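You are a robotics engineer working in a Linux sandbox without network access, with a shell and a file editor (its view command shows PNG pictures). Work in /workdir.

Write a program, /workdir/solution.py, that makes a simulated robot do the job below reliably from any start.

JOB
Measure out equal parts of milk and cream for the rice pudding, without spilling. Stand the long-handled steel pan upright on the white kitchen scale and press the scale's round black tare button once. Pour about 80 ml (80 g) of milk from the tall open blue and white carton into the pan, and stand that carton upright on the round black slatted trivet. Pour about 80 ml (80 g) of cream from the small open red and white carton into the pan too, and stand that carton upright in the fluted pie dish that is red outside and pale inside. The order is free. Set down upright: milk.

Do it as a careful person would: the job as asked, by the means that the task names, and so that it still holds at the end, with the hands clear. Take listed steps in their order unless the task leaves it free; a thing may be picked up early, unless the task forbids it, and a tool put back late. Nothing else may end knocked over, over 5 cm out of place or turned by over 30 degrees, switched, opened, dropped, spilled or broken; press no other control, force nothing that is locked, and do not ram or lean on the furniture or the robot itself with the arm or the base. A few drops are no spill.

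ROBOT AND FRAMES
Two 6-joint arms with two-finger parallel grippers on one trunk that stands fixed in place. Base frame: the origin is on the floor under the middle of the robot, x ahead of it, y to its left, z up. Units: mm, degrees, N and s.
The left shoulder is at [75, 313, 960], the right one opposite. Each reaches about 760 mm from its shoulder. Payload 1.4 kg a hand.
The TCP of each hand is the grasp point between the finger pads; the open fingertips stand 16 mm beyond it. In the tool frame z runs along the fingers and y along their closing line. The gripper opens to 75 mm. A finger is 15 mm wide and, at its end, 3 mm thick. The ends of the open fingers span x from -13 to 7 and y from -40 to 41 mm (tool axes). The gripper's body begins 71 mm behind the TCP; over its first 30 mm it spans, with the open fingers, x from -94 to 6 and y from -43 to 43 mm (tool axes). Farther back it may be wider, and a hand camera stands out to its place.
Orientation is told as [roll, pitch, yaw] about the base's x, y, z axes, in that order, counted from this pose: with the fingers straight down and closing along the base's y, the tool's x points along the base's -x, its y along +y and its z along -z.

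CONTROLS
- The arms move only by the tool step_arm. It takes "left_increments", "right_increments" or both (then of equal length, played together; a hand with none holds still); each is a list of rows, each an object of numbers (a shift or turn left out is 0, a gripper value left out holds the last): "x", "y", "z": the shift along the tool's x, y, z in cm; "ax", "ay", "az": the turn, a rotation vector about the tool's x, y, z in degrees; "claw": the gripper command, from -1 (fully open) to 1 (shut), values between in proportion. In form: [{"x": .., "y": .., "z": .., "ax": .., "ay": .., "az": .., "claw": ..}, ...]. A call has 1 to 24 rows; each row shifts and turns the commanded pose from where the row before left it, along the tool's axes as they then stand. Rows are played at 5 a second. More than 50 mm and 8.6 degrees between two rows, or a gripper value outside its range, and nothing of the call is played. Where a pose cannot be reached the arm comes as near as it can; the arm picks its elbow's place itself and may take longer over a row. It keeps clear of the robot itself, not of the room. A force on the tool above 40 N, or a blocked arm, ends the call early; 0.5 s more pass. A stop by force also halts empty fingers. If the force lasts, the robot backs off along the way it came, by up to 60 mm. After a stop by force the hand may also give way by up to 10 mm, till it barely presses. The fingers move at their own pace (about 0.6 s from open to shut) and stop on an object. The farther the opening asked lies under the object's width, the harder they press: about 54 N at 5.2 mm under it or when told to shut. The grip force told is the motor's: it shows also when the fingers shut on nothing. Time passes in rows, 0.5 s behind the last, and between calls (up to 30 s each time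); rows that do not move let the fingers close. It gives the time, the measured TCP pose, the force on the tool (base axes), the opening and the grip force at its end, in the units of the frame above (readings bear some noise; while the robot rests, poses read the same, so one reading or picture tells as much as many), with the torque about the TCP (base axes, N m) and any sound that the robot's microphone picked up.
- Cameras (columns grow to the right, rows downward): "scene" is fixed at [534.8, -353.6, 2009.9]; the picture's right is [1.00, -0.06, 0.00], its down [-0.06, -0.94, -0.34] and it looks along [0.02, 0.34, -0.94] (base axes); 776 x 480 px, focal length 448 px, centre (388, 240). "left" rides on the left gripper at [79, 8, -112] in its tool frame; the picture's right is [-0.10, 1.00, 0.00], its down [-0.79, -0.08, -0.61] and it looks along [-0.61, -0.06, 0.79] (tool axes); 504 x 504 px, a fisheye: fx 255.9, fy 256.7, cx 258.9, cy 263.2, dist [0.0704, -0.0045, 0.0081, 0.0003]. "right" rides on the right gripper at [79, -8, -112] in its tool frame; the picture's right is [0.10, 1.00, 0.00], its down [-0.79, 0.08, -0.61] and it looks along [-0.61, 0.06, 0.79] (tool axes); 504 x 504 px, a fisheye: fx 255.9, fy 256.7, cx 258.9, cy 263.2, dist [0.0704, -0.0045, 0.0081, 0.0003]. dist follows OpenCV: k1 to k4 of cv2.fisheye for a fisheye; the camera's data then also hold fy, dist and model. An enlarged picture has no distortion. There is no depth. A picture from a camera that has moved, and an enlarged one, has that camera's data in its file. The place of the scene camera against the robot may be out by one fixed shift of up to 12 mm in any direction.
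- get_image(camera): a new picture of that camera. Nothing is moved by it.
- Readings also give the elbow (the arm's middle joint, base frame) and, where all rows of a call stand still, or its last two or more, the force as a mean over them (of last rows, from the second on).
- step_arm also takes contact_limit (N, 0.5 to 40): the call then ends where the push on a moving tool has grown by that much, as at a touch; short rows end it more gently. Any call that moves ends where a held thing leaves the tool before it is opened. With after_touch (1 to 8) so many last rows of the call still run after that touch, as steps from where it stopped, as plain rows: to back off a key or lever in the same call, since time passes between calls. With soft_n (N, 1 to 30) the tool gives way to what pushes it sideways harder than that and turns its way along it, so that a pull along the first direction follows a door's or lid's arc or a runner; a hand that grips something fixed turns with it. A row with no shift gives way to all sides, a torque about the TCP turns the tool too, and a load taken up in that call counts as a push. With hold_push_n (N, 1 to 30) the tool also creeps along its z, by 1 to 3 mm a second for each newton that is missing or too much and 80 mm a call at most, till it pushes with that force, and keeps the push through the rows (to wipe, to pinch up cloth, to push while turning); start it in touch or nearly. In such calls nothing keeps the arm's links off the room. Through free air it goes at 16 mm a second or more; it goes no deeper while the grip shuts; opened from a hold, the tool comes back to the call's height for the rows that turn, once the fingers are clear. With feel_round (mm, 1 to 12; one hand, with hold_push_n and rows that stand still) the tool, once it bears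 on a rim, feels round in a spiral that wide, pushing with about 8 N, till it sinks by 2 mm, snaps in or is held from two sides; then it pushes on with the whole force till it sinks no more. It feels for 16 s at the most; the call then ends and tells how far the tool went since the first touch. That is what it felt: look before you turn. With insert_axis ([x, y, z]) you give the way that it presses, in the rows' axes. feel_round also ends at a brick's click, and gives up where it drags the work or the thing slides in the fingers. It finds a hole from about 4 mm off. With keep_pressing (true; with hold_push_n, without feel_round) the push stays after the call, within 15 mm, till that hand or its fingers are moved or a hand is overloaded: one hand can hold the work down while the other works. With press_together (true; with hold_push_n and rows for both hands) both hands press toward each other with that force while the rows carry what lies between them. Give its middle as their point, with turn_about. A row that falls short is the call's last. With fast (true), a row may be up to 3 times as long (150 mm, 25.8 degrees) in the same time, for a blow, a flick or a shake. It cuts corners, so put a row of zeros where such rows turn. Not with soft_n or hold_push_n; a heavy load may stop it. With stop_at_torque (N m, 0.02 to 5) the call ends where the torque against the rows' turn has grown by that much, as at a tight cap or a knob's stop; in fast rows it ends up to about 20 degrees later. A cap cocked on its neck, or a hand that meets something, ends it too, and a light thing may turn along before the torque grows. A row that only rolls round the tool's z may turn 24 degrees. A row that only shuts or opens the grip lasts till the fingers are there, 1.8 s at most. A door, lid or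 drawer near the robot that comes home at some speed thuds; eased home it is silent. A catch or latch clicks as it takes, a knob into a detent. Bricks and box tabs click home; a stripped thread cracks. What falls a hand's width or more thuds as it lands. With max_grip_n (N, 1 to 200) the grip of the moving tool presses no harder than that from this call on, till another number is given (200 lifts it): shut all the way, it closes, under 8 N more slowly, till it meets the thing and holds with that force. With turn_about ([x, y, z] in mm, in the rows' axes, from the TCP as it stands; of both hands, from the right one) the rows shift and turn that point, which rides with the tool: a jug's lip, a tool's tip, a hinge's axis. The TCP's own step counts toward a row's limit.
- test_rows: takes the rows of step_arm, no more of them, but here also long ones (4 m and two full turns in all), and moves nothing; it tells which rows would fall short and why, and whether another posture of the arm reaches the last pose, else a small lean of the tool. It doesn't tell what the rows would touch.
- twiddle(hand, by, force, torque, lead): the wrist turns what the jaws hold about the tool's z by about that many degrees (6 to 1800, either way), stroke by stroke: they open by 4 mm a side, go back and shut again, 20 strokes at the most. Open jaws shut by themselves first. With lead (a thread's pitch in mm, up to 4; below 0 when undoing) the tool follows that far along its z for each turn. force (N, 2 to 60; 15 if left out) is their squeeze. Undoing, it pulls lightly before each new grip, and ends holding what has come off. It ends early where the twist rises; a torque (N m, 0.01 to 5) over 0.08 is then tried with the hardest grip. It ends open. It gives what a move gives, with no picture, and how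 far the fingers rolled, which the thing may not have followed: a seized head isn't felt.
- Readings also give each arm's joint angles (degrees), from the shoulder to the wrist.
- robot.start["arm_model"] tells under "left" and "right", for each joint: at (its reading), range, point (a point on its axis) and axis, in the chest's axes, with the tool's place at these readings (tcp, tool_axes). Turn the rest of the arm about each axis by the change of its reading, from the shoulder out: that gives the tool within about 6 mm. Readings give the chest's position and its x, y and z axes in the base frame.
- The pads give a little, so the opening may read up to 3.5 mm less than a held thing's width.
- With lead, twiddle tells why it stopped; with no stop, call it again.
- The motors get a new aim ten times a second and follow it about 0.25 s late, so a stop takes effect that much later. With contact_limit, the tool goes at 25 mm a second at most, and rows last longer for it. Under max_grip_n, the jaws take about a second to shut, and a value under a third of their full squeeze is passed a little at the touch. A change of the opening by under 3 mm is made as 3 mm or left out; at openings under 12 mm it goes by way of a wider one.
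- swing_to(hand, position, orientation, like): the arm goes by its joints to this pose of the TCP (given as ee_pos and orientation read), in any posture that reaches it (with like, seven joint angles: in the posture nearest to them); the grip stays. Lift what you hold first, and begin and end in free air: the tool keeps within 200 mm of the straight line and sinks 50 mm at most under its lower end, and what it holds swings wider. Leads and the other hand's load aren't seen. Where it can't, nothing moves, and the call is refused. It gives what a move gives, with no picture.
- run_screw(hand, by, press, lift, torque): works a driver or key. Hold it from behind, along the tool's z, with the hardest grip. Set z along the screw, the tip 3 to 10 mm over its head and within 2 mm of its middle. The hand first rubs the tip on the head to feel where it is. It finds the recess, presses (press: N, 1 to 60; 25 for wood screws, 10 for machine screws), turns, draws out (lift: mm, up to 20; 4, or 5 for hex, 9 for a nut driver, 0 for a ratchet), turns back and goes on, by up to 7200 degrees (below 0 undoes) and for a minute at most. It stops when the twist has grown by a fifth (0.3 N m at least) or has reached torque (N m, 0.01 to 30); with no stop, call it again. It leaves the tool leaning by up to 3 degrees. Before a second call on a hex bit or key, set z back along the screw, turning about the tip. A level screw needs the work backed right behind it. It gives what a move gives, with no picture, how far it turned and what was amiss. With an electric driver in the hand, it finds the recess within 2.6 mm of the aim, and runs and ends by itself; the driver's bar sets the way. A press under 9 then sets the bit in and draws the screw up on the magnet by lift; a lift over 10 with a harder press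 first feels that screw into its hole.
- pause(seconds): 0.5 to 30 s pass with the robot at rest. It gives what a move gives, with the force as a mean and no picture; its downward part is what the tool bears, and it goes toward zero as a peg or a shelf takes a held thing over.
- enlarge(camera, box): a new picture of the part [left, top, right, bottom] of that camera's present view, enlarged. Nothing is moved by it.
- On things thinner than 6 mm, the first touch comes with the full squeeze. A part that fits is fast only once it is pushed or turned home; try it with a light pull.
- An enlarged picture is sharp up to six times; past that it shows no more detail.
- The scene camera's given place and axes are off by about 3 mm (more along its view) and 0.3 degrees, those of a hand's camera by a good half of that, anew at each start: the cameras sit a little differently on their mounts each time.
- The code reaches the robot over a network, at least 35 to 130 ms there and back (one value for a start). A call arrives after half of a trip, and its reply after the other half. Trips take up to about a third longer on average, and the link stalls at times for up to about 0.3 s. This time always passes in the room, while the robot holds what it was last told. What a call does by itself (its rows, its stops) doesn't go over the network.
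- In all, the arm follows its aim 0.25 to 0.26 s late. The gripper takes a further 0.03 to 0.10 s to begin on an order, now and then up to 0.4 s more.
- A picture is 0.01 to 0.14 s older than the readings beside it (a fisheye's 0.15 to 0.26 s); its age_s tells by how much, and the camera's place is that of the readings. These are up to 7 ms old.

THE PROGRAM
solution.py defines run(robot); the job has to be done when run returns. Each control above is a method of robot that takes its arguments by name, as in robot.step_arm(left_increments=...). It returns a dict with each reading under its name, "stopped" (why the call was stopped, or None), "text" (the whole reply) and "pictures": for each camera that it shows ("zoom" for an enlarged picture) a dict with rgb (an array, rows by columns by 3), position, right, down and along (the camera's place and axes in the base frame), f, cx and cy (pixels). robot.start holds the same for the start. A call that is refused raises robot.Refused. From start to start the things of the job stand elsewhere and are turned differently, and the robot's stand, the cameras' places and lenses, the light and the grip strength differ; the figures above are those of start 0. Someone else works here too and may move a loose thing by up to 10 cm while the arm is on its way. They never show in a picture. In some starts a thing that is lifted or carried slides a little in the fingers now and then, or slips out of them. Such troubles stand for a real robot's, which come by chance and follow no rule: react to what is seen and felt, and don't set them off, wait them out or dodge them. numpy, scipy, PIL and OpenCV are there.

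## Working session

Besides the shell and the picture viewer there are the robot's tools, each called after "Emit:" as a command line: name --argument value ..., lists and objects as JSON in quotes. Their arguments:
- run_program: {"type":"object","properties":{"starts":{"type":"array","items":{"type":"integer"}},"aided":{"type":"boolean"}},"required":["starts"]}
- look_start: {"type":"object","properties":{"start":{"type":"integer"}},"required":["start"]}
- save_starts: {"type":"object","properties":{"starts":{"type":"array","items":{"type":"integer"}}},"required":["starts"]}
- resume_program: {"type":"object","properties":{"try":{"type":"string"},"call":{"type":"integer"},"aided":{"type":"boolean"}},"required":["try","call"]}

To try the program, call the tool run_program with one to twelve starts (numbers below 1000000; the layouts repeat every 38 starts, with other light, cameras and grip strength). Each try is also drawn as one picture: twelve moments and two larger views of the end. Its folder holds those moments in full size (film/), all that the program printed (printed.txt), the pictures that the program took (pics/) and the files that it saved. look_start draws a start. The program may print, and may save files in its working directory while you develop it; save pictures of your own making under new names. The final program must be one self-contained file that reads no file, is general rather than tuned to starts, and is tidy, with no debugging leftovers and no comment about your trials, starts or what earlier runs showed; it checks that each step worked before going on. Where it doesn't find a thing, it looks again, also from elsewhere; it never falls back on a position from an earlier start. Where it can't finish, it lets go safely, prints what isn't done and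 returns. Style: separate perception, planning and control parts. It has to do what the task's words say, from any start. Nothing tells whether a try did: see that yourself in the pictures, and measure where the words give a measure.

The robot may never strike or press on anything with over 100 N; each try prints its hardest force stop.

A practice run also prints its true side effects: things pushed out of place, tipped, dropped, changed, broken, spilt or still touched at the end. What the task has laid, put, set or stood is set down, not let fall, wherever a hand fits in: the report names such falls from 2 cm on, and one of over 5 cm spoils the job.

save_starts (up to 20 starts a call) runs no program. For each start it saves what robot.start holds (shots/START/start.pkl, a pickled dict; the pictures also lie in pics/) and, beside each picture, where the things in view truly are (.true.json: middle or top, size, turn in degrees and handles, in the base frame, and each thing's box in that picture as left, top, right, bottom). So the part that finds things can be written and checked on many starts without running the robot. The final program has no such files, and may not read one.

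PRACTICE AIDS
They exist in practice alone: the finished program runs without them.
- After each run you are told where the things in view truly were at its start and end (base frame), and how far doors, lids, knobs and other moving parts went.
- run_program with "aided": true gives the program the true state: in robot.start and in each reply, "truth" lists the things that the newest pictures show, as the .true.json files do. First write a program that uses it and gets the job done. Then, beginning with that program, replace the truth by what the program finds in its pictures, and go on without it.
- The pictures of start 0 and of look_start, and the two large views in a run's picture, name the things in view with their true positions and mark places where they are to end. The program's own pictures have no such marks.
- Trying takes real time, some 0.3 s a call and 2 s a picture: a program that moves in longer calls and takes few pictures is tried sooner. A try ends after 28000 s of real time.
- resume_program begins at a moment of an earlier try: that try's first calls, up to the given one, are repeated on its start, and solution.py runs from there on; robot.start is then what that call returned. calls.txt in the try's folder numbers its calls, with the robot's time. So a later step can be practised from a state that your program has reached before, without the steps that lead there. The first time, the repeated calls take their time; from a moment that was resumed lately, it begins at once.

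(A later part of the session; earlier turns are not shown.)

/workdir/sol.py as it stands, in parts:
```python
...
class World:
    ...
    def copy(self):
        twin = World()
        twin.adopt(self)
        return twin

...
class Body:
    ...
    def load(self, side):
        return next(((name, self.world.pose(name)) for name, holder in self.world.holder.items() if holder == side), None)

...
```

```bash
cd /workdir && cat fin.py && python3 fin.py 045; ls runs/045_start447 runs/045_start447/film; ls runs/045_start447/pics | tail -5; for d in runs/045_*; do echo $d; cat $d/printed.txt | tail -8; done
```

```text
"""montage per run: end view and display close-ups (after tare, after milk, last)"""
import sys,glob,cv2,numpy as np,re
rows=[]
for r in sorted(glob.glob(f'runs/{sys.argv[1]}_start*')):
    f=cv2.imread(r+'/film.png');end=cv2.resize(f[620:1000,60:520],(290,240),interpolation=cv2.INTER_AREA)
    z=sorted(glob.glob(r+'/pics/*zoom*.png'));n=np.array([int(x.split('/')[-1].split('_')[0]) for x in z])
    last=[k for k in range(len(z)) if k==len(z)-1 or n[k+1]-n[k]>25]
    big=[k for k in last if k>=4 and n[k]-n[k-4]<25][-2:]
    ims=[cv2.resize(cv2.imread(z[k]),(120,120),interpolation=cv2.INTER_AREA)[::-1,::-1] for k in big]
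    ims+=[np.zeros((120,120,3),np.uint8)]*(2-len(ims))
    im=np.hstack([end,np.vstack(ims)]);cv2.putText(im,r.split('start')[1],(5,20),0,.7,(0,255,255),2);rows.append(im)
while len(rows)%3: rows.append(rows[0]*0)
cv2.imwrite('v/a.png',np.vstack([np.hstack(rows[k:k+3]) for k in range(0,len(rows),3)]))
runs/045_start447:
calls.txt
film
film.png
pics
printed.txt
solution.py

runs/045_start447/film:
00_0s.png
01_26s.png
02_76s.png
03_101s.png
04_134s.png
05_161s.png
06_204s.png
07_240s.png
08_300s.png
09_378s.png
10_443s.png
11_525s.png
537_right.png
539_left.json
539_left.png
540_right.json
540_right.png
runs/045_start422
Done: 80 g of milk and 80 g of cream are in the pan.
runs/045_start426
Done: 80 g of milk and 78 g of cream are in the pan.
runs/045_start430
Done: 81 g of milk and 81 g of cream are in the pan.
runs/045_start438
Done: 78 g of milk and 79 g of cream are in the pan.
runs/045_start447
Done: 80 g of milk and 80 g of cream are in the pan.
runs/045_start448
Done: 79 g of milk and 80 g of cream are in the pan.
runs/045_start451
Done: 82 g of milk and 79 g of cream are in the pan.
runs/045_start454
Done: 80 g of milk and 80 g of cream are in the pan.
```

View /workdir/v/a.png

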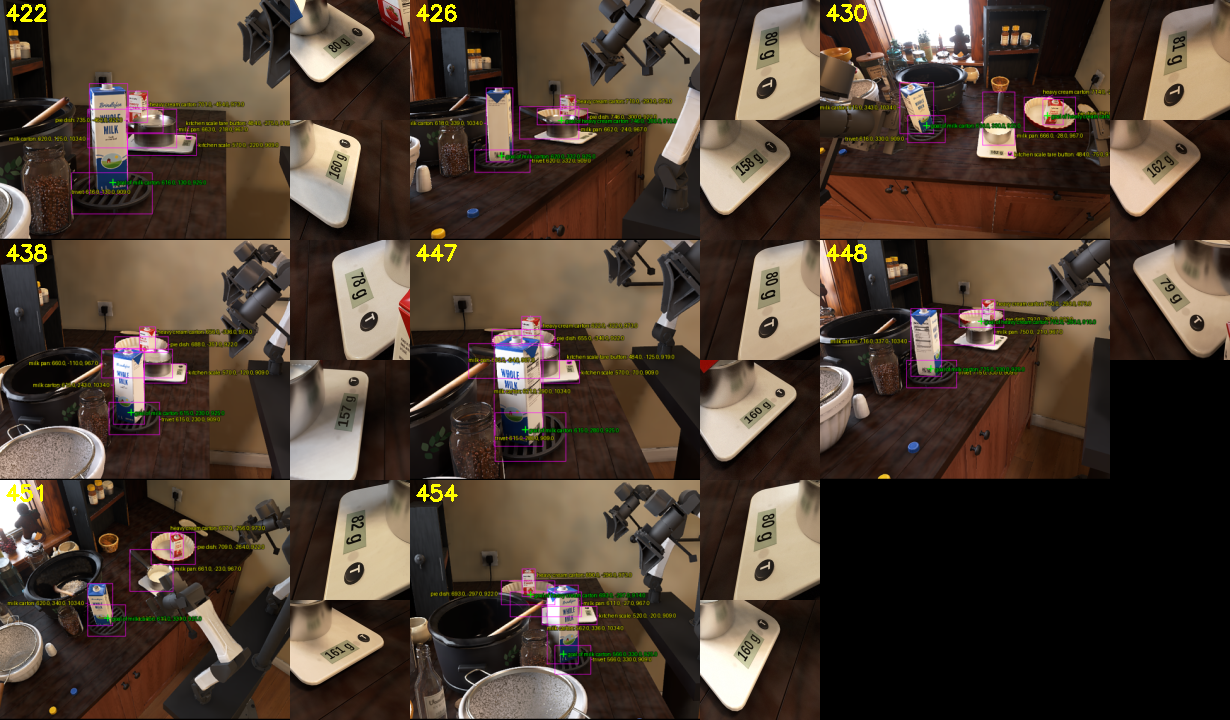

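```bash
cd /workdir && head -40 runs/045_start448/calls.txt | cut -c1-220; for d in runs/045_*; do echo $d $(grep -c . $d/calls.txt) $(grep -ci "left the tool\|slip\|thud" $d/calls.txt); done
```

```text
1 2.8 s step_arm
2 4.2 s swing_to
3 5.6 s swing_to
4 8.5 s step_arm
5 9.7 s pause
6 9.8 s get_image
7 10.0 s get_image
8 13.5 s step_arm
9 14.7 s pause
10 14.8 s get_image
11 14.9 s get_image
12 17.8 s step_arm
13 18.9 s pause
14 19.0 s get_image
15 19.2 s get_image
16 22.0 s step_arm
17 23.1 s pause
18 23.3 s get_image
19 23.4 s get_image
20 26.9 s step_arm
21 28.1 s pause
22 28.2 s get_image
23 28.3 s get_image
24 31.2 s step_arm
25 32.3 s pause
26 32.4 s get_image
27 32.5 s get_image
28 35.6 s step_arm
29 36.7 s pause
30 36.8 s get_image
31 37.0 s get_image
32 68.5 s step_arm
33 71.8 s step_arm
34 72.9 s pause
35 73.0 s get_image
36 73.2 s get_image
37 77.6 s step_arm
38 78.7 s pause
39 78.8 s get_image
40 79.0 s get_image
runs/045_start422 504 0
runs/045_start426 559 0
runs/045_start430 494 0
runs/045_start438 502 0
runs/045_start447 501 0
runs/045_start448 648 0
runs/045_start451 515 0
runs/045_start454 478 0
```

```bash
cd /workdir && python3 - <<'E'
import glob,cv2,numpy as np
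z=sorted(glob.glob('runs/045_start448/pics/*zoom*.png'))
print([x.split('/')[-1][:3] for x in z])
ims=[cv2.resize(cv2.imread(x),(160,160),interpolation=cv2.INTER_AREA)[::-1,::-1] for x in z[-8:]]
f=cv2.imread('runs/045_start448/film.png');print(f.shape)
top=np.hstack(ims)
f=cv2.resize(f,(top.shape[1],int(f.shape[0]*top.shape[1]/f.shape[1])))
cv2.imwrite('v/a.png',np.vstack([top,f]))
cv2.imwrite('v/b.png',cv2.imread('runs/045_start426/film.png'))
E
```

```text
['135', '160', '215', '228', '230', '232', '234', '236', '238', '240', '242', '244', '246', '248', '250', '252', '255', '257', '259', '261', '263', '265', '267', '269', '271', '273', '275', '277', '279', '281', '283', '285', '288', '290', '292', '294', '296', '298', '300', '302', '304', '306', '308', '310', '312', '314', '316', '318', '322', '407', '419', '421', '423', '425', '428', '430', '432', '434', '436', '438', '440', '442', '444', '446', '448', '450', '452', '454', '456', '458', '460', '462', '464', '466', '468', '470', '472', '473', '477', '478', '486', '501', '503', '505', '507', '509', '511', '513', '515', '517', '519', '521', '523', '525', '527', '529', '531', '533', '535', '537', '539', '542', '544', '546', '548', '550', '552', '554', '556', '558', '560', '562', '564', '566', '568', '570', '572', '574', '576', '578', '580', '582', '584', '586', '588', '590', '592', '594', '597', '599', '601', '603', '605', '607', '609', '611', '613', '615', '617', '619', '621', '624', '649', '650', '683', '684']
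(1000, 1280, 3)
```

View /workdir/v/a.png

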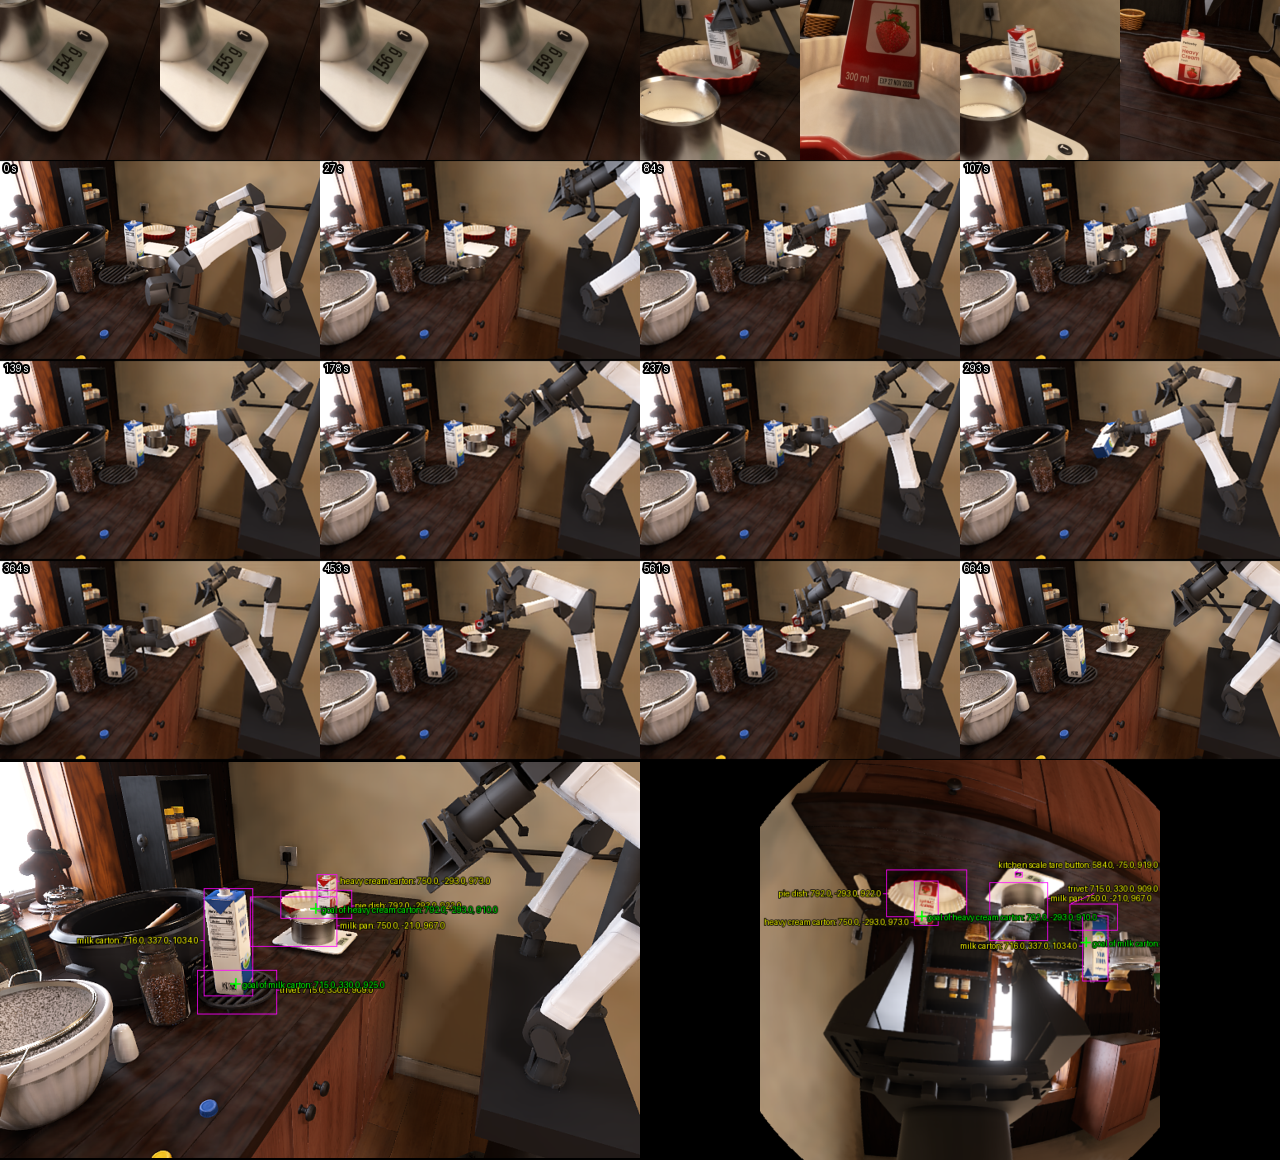

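View /workdir/v/b.png

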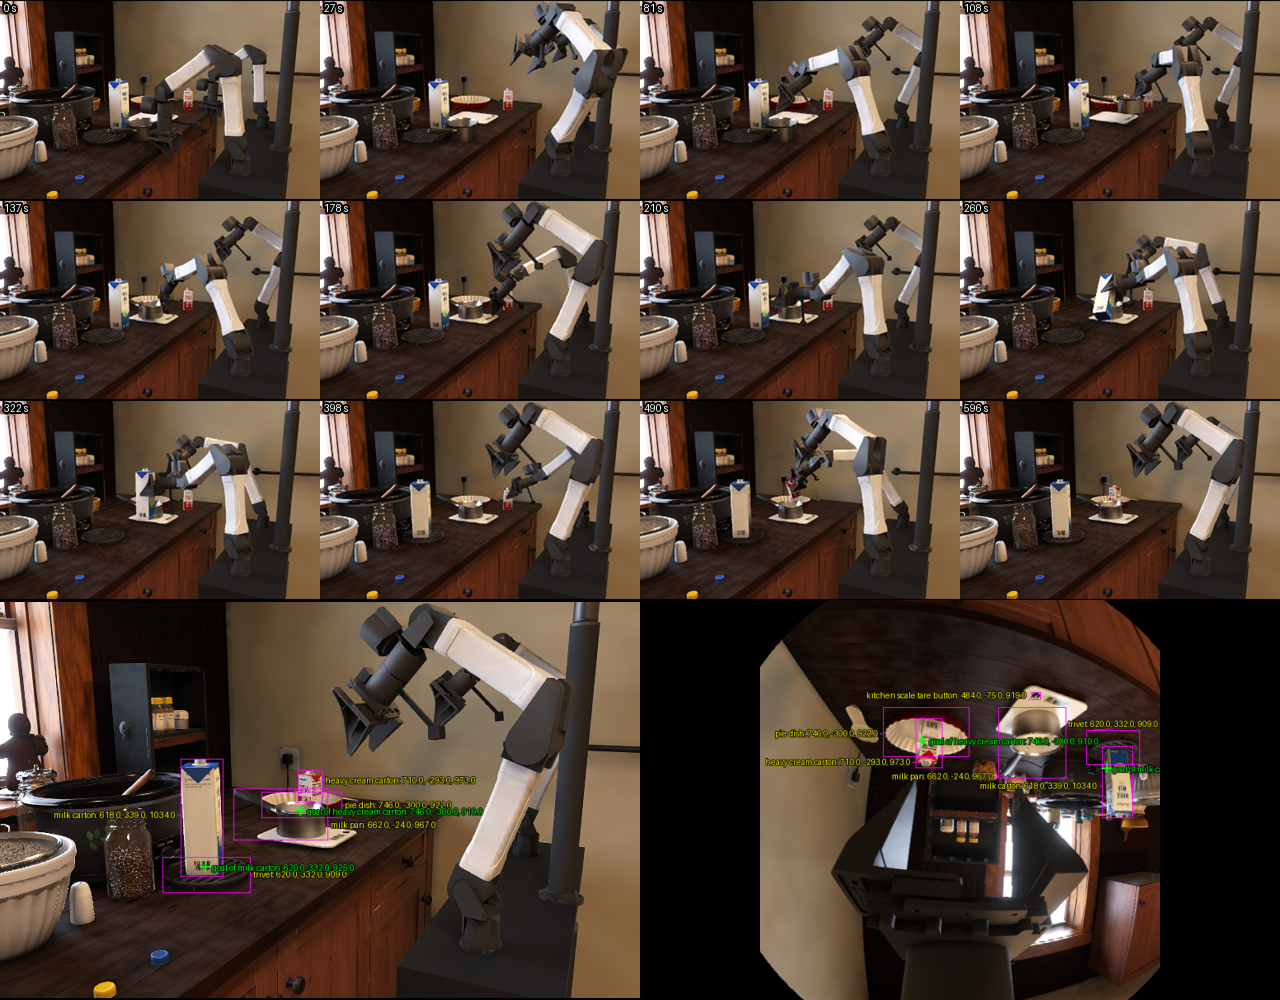

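Emit:
run_program --starts '[419,424,433,442,453,435]'

```text
start 419: the program ran to its end; ended at 510 s after 484 calls; force stops 0; side effects: none; picture: runs/046_start419/film.png
truly, at the start (base frame, mm): milk pan middle [483.0, 325.0, 949.0], turned 90.0 degrees; kitchen scale pan top [588.0, -20.0, 918.0], turned -90.0 degrees; kitchen scale tare button middle [484.0, -75.0, 919.0], slid to -0.0 (shut 0.0, open 2.0); milk carton middle [615.0, 172.0, 1016.0], turned 162.0 degrees; trivet middle [615.0, 330.0, 909.0], turned -90.0 degrees; heavy cream carton middle [436.0, -201.0, 966.0], turned 108.0 degrees; pie dish middle [696.0, -294.0, 922.0], turned -103.0 degrees; dish cupboard drawer middle [596.0, -276.0, 779.0], slid to -0.0 (shut 0.0, open 465.0); lid middle [450.0, 650.0, 905.0], turned -90.0 degrees; kitchen scale middle [570.0, -20.0, 909.0], turned -90.0 degrees; right pantry cupboard door middle [401.0, 198.0, 510.0], turned to 0.0 degrees (shut 0.0, open 108.0); slow cooker dial middle [703.0, 350.0, 943.0], turned to 0.0 degrees (shut 0.0, open 180.0); cinnamon sugar jar middle [694.0, 470.0, 981.0], turned -90.0 degrees
truly, at the end (base frame, mm): milk pan middle [661.0, -23.0, 967.0], turned -2.0 degrees; kitchen scale tare button middle [484.0, -75.0, 919.0], slid to -0.0 (shut 0.0, open 2.0); milk carton middle [619.0, 333.0, 1034.0], turned 171.0 degrees; trivet middle [616.0, 330.0, 909.0], turned -90.0 degrees; heavy cream carton middle [661.0, -273.0, 973.0], turned 55.0 degrees; pie dish middle [696.0, -294.0, 922.0], turned -103.0 degrees
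truly, parts that move: kitchen scale tare button slides from 0 (shut) to 2 (open) mm: -0 at the start, -0 to 2 on the way, -0 at the end; dish cupboard drawer slides from 0 (shut) to 465 (open) mm: -0 at the start, -0 to -0 on the way, -0 at the end; right pantry cupboard door turns from 0 (shut) to 108 (open) degrees: 0 at the start, 0 to 0 on the way, 0 at the end; slow cooker dial turns from 0 (shut) to 180 (open) degrees: 0 at the start, 0 to 0 on the way, 0 at the end
Done: 78 g of milk and 80 g of cream are in the pan.

start 424: the program ran to its end; ended at 583 s after 549 calls; force stops 0; side effects: none; picture: runs/046_start424/film.png
truly, at the start (base frame, mm): milk pan middle [483.0, 325.0, 949.0], turned 90.0 degrees; kitchen scale pan top [588.0, -20.0, 918.0], turned -90.0 degrees; kitchen scale tare button middle [484.0, -75.0, 919.0], slid to -0.0 (shut 0.0, open 2.0); milk carton middle [624.0, 149.0, 1016.0], turned 174.0 degrees; trivet middle [615.0, 330.0, 909.0], turned -90.0 degrees; heavy cream carton middle [508.0, -231.0, 966.0], turned 3.0 degrees; pie dish middle [710.0, -282.0, 922.0], turned -165.0 degrees; lid middle [450.0, 650.0, 905.0], turned -90.0 degrees; lid middle [450.0, 750.0, 905.0], turned -90.0 degrees; dish cupboard drawer middle [596.0, -276.0, 779.0], slid to -0.0 (shut 0.0, open 465.0); salt shaker middle [666.0, 606.0, 935.0], turned -90.0 degrees; kitchen scale middle [570.0, -20.0, 909.0], turned -90.0 degrees; left pantry cupboard door middle [401.0, 648.0, 510.0], turned to 0.0 degrees (shut 0.0, open 108.0); cinnamon sugar jar middle [694.0, 470.0, 981.0], turned -90.0 degrees; mixing bowl middle [711.0, 726.0, 974.0], turned -90.0 degrees; mesh strainer middle [670.0, 759.0, 1018.0],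 turned -38.0 degrees
truly, at the end (base frame, mm): milk pan middle [666.0, -25.0, 967.0], turned 0.0 degrees; kitchen scale tare button middle [484.0, -75.0, 919.0], slid to -0.0 (shut 0.0, open 2.0); milk carton middle [622.0, 338.0, 1034.0], turned 146.0 degrees; trivet middle [616.0, 330.0, 909.0], turned -90.0 degrees; heavy cream carton middle [658.0, -211.0, 973.0], turned -31.0 degrees; pie dish middle [691.0, -227.0, 922.0], turned -165.0 degrees; kitchen scale middle [570.0, -20.0, 909.0], turned -90.0 degrees
truly, parts that move: kitchen scale tare button slides from 0 (shut) to 2 (open) mm: -0 at the start, -0 to 2 on the way, -0 at the end; dish cupboard drawer slides from 0 (shut) to 465 (open) mm: -0 at the start, -0 to -0 on the way, -0 at the end; left pantry cupboard door turns from 0 (shut) to 108 (open) degrees: 0 at the start, 0 to 0 on the way, 0 at the end; slow cooker dial turns from 0 (shut) to 180 (open) degrees: 0 at the start, 0 to 0 on the way, 0 at the end
Done: 79 g of milk and 82 g of cream are in the pan.

start 433: the program ran to its end; ended at 536 s after 514 calls; force stops 0; side effects: none; picture: runs/046_start433/film.png
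truly, at the start (base frame, mm): milk pan middle [483.0, 225.0, 949.0], turned 90.0 degrees; kitchen scale pan top [588.0, -120.0, 918.0], turned -90.0 degrees; kitchen scale tare button middle [484.0, -175.0, 919.0], slid to -0.0 (shut 0.0, open 2.0); milk carton middle [620.0, 82.0, 1016.0], turned -159.0 degrees; trivet middle [615.0, 230.0, 909.0], turned -90.0 degrees; heavy cream carton middle [539.0, -315.0, 966.0], turned -92.0 degrees; pie dish middle [731.0, -354.0, 922.0], turned 87.0 degrees; lid middle [450.0, 550.0, 905.0], turned -90.0 degrees; dish cupboard drawer middle [596.0, -376.0, 779.0], slid to -0.0 (shut 0.0, open 465.0); kitchen scale middle [570.0, -120.0, 909.0], turned -90.0 degrees; lid middle [450.0, 650.0, 905.0], turned -90.0 degrees; cinnamon sugar jar middle [694.0, 370.0, 981.0], turned -90.0 degrees; slow cooker dial middle [703.0, 250.0, 943.0], turned to 0.0 degrees (shut 0.0, open 180.0); salt shaker middle [666.0, 506.0, 935.0], turned -90.0 degrees; right pantry cupboard door middle [401.0, 98.0, 510.0], turned to 0.0 degrees (shut 0.0, open 108.0)
truly, at the end (base frame, mm): milk pan middle [667.0, -126.0, 967.0], turned -1.0 degrees; kitchen scale tare button middle [484.0, -175.0, 919.0], slid to -0.0 (shut 0.0, open 2.0); milk carton middle [613.0, 240.0, 1034.0], turned -174.0 degrees; trivet middle [615.0, 230.0, 909.0], turned -90.0 degrees; heavy cream carton middle [696.0, -335.0, 973.0], turned -120.0 degrees; pie dish middle [731.0, -354.0, 922.0], turned 87.0 degrees; kitchen scale middle [570.0, -120.0, 909.0], turned -90.0 degrees; lid middle [450.0, 550.0, 905.0], turned -90.0 degrees
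truly, parts that move: kitchen scale tare button slides from 0 (shut) to 2 (open) mm: -0 at the start, -0 to 2 on the way, -0 at the end; dish cupboard drawer slides from 0 (shut) to 465 (open) mm: -0 at the start, -0 to -0 on the way, -0 at the end; slow cooker dial turns from 0 (shut) to 180 (open) degrees: 0 at the start, 0 to 0 on the way, 0 at the end; right pantry cupboard door turns from 0 (shut) to 108 (open) degrees: 0 at the start, 0 to 0 on the way, 0 at the end
Done: 79 g of milk and 82 g of cream are in the pan.

start 442: the program ran to its end; ended at 525 s after 472 calls; force stops 0; side effects: none; picture: runs/046_start442/film.png
truly, at the start (base frame, mm): milk pan middle [483.0, 325.0, 949.0], turned 90.0 degrees; kitchen scale pan top [588.0, -20.0, 918.0], turned -90.0 degrees; kitchen scale tare button middle [484.0, -75.0, 919.0], slid to -0.0 (shut 0.0, open 2.0); milk carton middle [654.0, 140.0, 1016.0], turned 100.0 degrees; trivet middle [615.0, 330.0, 909.0], turned -90.0 degrees; heavy cream carton middle [464.0, -298.0, 966.0], turned 130.0 degrees; pie dish middle [732.0, -324.0, 922.0], turned -1.0 degrees; lid middle [450.0, 650.0, 905.0], turned -90.0 degrees; lid middle [450.0, 750.0, 905.0], turned -90.0 degrees; dish cupboard drawer middle [596.0, -276.0, 779.0], slid to -0.0 (shut 0.0, open 465.0); kitchen scale middle [570.0, -20.0, 909.0], turned -90.0 degrees; salt shaker middle [666.0, 606.0, 935.0], turned -90.0 degrees; cinnamon sugar jar middle [694.0, 470.0, 981.0], turned -90.0 degrees; left pantry cupboard door middle [401.0, 648.0, 510.0], turned to 0.0 degrees (shut 0.0, open 108.0); slow cooker dial middle [703.0, 350.0, 943.0], turned to 0.0 degrees (shut 0.0, open 180.0); mixing bowl middle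 [711.0, 726.0, 974.0], turned -90.0 degrees
truly, at the end (base frame, mm): milk pan middle [662.0, -20.0, 967.0], turned 1.0 degrees; kitchen scale tare button middle [484.0, -75.0, 919.0], slid to -0.0 (shut 0.0, open 2.0); milk carton middle [621.0, 342.0, 1034.0], turned 94.0 degrees; trivet middle [620.0, 332.0, 909.0], turned -89.0 degrees; heavy cream carton middle [696.0, -306.0, 973.0], turned 63.0 degrees; pie dish middle [732.0, -324.0, 922.0], turned -1.0 degrees
truly, parts that move: kitchen scale tare button slides from 0 (shut) to 2 (open) mm: -0 at the start, -0 to 2 on the way, -0 at the end; dish cupboard drawer slides from 0 (shut) to 465 (open) mm: -0 at the start, -0 to -0 on the way, -0 at the end; left pantry cupboard door turns from 0 (shut) to 108 (open) degrees: 0 at the start, 0 to 0 on the way, 0 at the end; slow cooker dial turns from 0 (shut) to 180 (open) degrees: 0 at the start, 0 to 0 on the way, 0 at the end
Done: 78 g of milk and 81 g of cream are in the pan.

start 453: the program ran to its end; ended at 515 s after 498 calls; force stops 0; side effects: none; picture: runs/046_start453/film.png
truly, at the start (base frame, mm): milk pan middle [483.0, 325.0, 949.0], turned 90.0 degrees; kitchen scale pan top [588.0, -20.0, 918.0], turned -90.0 degrees; kitchen scale tare button middle [484.0, -75.0, 919.0], slid to -0.0 (shut 0.0, open 2.0); milk carton middle [584.0, 124.0, 1016.0], turned 93.0 degrees; trivet middle [615.0, 330.0, 909.0], turned -90.0 degrees; heavy cream carton middle [510.0, -178.0, 966.0], turned -2.0 degrees; pie dish middle [734.0, -298.0, 922.0], turned 84.0 degrees; lid middle [450.0, 750.0, 905.0], turned -90.0 degrees; dish cupboard drawer middle [596.0, -276.0, 779.0], slid to -0.0 (shut 0.0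, open 465.0); kitchen scale middle [570.0, -20.0, 909.0], turned -90.0 degrees; left pantry cupboard door middle [401.0, 648.0, 510.0], turned to 0.0 degrees (shut 0.0, open 108.0); cinnamon sugar jar middle [694.0, 470.0, 981.0], turned -90.0 degrees; mixing bowl middle [711.0, 726.0, 974.0], turned -90.0 degrees; mesh strainer middle [670.0, 759.0, 1018.0], turned -38.0 degrees; slow cooker dial middle [703.0, 350.0, 943.0], turned to 0.0 degrees (shut 0.0, open 180.0)
truly, at the end (base frame, mm): milk pan middle [661.0, -25.0, 967.0], turned -2.0 degrees; kitchen scale tare button middle [484.0, -75.0, 919.0], slid to -0.0 (shut 0.0, open 2.0); milk carton middle [619.0, 339.0, 1034.0], turned 132.0 degrees; trivet middle [616.0, 330.0, 909.0], turned -90.0 degrees; heavy cream carton middle [711.0, -295.0, 973.0], turned -12.0 degrees; pie dish middle [734.0, -298.0, 922.0], turned 84.0 degrees
truly, parts that move: kitchen scale tare button slides from 0 (shut) to 2 (open) mm: -0 at the start, -0 to 2 on the way, -0 at the end; dish cupboard drawer slides from 0 (shut) to 465 (open) mm: -0 at the start, -0 to -0 on the way, -0 at the end; left pantry cupboard door turns from 0 (shut) to 108 (open) degrees: 0 at the start, 0 to 0 on the way, 0 at the end; slow cooker dial turns from 0 (shut) to 180 (open) degrees: 0 at the start, 0 to 0 on the way, 0 at the end
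Done: 82 g of milk and 79 g of cream are in the pan.

start 435: the program ran to its end; ended at 548 s after 490 calls; force stops 0; side effects: none; picture: runs/046_start435/film.png
truly, at the start (base frame, mm): milk pan middle [483.0, 325.0, 949.0], turned 90.0 degrees; kitchen scale pan top [588.0, -20.0, 918.0], turned -90.0 degrees; milk carton middle [613.0, 120.0, 1016.0], turned 0.0 degrees; trivet middle [615.0, 330.0, 909.0], turned -90.0 degrees; heavy cream carton middle [390.0, -205.0, 966.0], turned 139.0 degrees; pie dish middle [750.0, -292.0, 922.0], turned -175.0 degrees; lid middle [450.0, 650.0, 905.0], turned -90.0 degrees; lid middle [450.0, 750.0, 905.0], turned -90.0 degrees; dish cupboard drawer middle [596.0, -276.0, 779.0], slid to -0.0 (shut 0.0, open 465.0); salt shaker middle [666.0, 606.0, 935.0], turned -90.0 degrees; cinnamon sugar jar middle [694.0, 470.0, 981.0], turned -90.0 degrees; left pantry cupboard door middle [401.0, 648.0, 510.0], turned to 0.0 degrees (shut 0.0, open 108.0); slow cooker dial middle [703.0, 350.0, 943.0], turned to 0.0 degrees (shut 0.0, open 180.0); mixing bowl middle [711.0, 726.0, 974.0], turned -90.0 degrees; kitchen scale middle [570.0, -20.0, 909.0], turned -90.0 degrees; mesh strainer middle [670.0, 759.0, 1018.0], turned -38.0 degrees
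truly, at the end (base frame, mm): milk pan middle [666.0, -25.0, 967.0], turned 0.0 degrees; kitchen scale tare button middle [484.0, -75.0, 919.0], slid to -0.0 (shut 0.0, open 2.0); milk carton middle [617.0, 333.0, 1034.0], turned 18.0 degrees; trivet middle [615.0, 330.0, 909.0], turned -90.0 degrees; heavy cream carton middle [715.0, -307.0, 973.0], turned 116.0 degrees; pie dish middle [750.0, -292.0, 922.0], turned -175.0 degrees
truly, parts that move: dish cupboard drawer slides from 0 (shut) to 465 (open) mm: -0 at the start, -0 to -0 on the way, -0 at the end; left pantry cupboard door turns from 0 (shut) to 108 (open) degrees: 0 at the start, 0 to 0 on the way, 0 at the end; slow cooker dial turns from 0 (shut) to 180 (open) degrees: 0 at the start, 0 to 0 on the way, 0 at the end; kitchen scale tare button slides from 0 (shut) to 2 (open) mm: -0 at the start, -0 to 2 on the way, -0 at the end
Done: 79 g of milk and 80 g of cream are in the pan.
```

```bash
cd /workdir && cmp sol.py solution.py && cmp runs/046_start424/solution.py solution.py && cmp runs/045_start447/solution.py solution.py && python3 fin.py 046 && cp v/a.png v/c.png && python3 - <<'E'
import glob,cv2,numpy as np
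z=sorted(glob.glob('runs/046_start424/pics/*scene*.png'))
print([x.split('/')[-1] for x in z])
cv2.imwrite('v/b.png',cv2.imread('runs/046_start424/film.png'))
E
```

```text
['000_scene.png']
```

View /workdir/v/c.png

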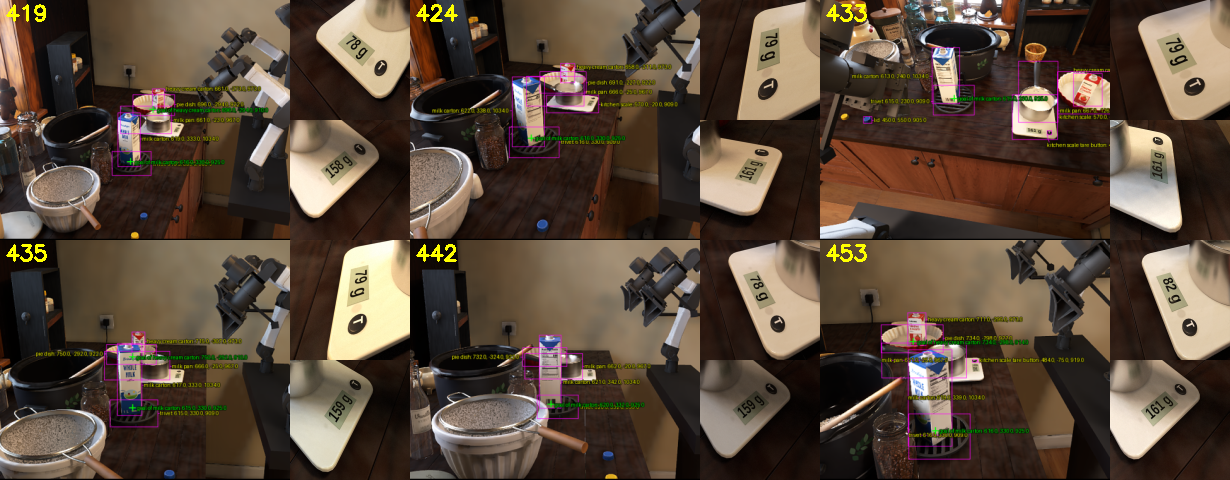

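View /workdir/v/b.png

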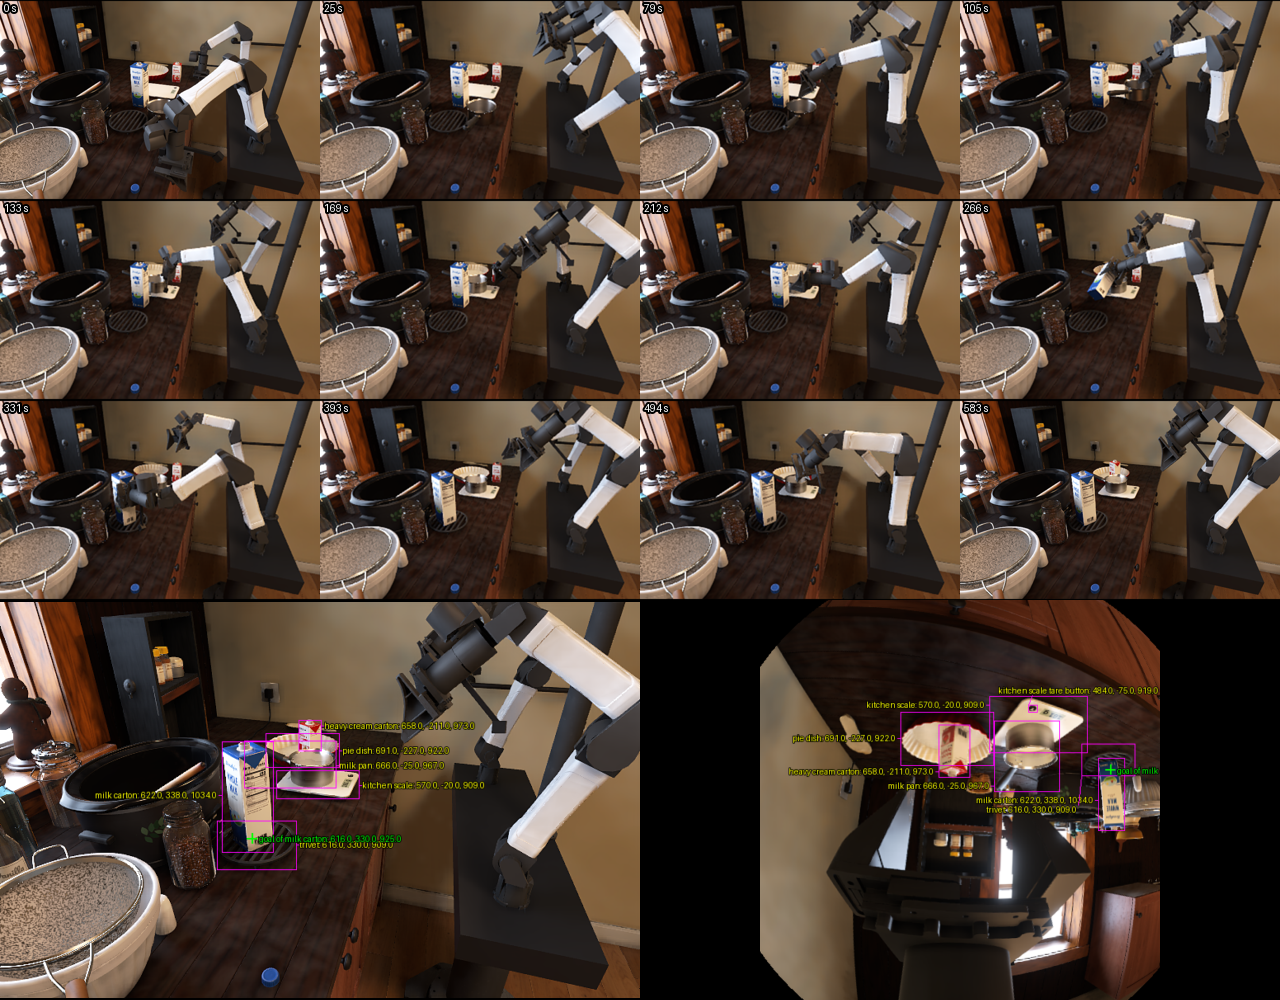

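```bash
cd /workdir && python3 - <<'E'
import glob,cv2,numpy as np,json
# 424: rectify every left-hand picture onto the dish's rim plane, so a move of the dish shows
r='runs/046_start424'
fs=sorted(glob.glob(r+'/pics/*_left.png'))+sorted(glob.glob(r+'/pics/*_right.png'))
fs.sort()
print(len(fs)); print(json.load(open(fs[-1][:-4]+'.json')).keys())
def rect(f):
    d=json.load(open(f[:-4]+'.json'));im=cv2.imread(f)
    d=d.get('camera',d)
    X,Y=np.meshgrid(np.linspace(-60,-460,150),np.linspace(900,500,150))
    P=np.stack([Y,X,np.full_like(X,943.)],-1)-np.array(d['position'])
    q=P@np.array([d['right'],d['down'],d['along']]).T
    rr=np.hypot(q[...,0],q[...,1]);th=np.arctan2(rr,q[...,2]);k=d['dist']
    td=th*(1+k[0]*th**2+k[1]*th**4+k[2]*th**6+k[3]*th**8)
    u=d['f']*td*q[...,0]/rr+d['cx'];v=d.get('fy',d['f'])*td*q[...,1]/rr+d['cy']
    o=cv2.remap(im,u.astype('f4'),v.astype('f4'),cv2.INTER_LINEAR)
    for (x,y),c in (((710,-282),(0,255,0)),((691,-227),(255,0,255))):
        cv2.circle(o,(int((-60-y)/400*150),int((900-x)/400*150)),42,c,1)
    cv2.putText(o,f.split('/')[-1][:5],(2,14),0,.5,(0,255,255),1)
    return o
sel=[f for f in fs if int(f.split('/')[-1][:3])<40 or int(f.split('/')[-1][:3])>300]
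print(len(sel))
sel=sel[-72:] if len(sel)>72 else sel
ims=[rect(f) for f in sel]
while len(ims)%9: ims.append(ims[0]*0)
cv2.imwrite('v/a.png',np.vstack([np.hstack(ims[k:k+9]) for k in range(0,len(ims),9)]))
r='runs/045_start448'
z=[f for f in sorted(glob.glob(r+'/pics/*.png')) if 462<=int(f.split('/')[-1][:3])<=505]
ims=[]
for f in z:
    o=cv2.resize(cv2.imread(f),(220,220),interpolation=cv2.INTER_AREA)[::-1,::-1].copy();cv2.putText(o,f.split('/')[-1][:5],(2,14),0,.5,(0,255,255),1);ims.append(o)
while len(ims)%6: ims.append(ims[0]*0)
cv2.imwrite('v/b.png',np.vstack([np.hstack(ims[k:k+6]) for k in range(0,len(ims),6)]))
E
```

```text
164
dict_keys(['position', 'right', 'down', 'along', 'f', 'cx', 'cy', 'fy', 'dist', 'model', 'age_s'])
102
```

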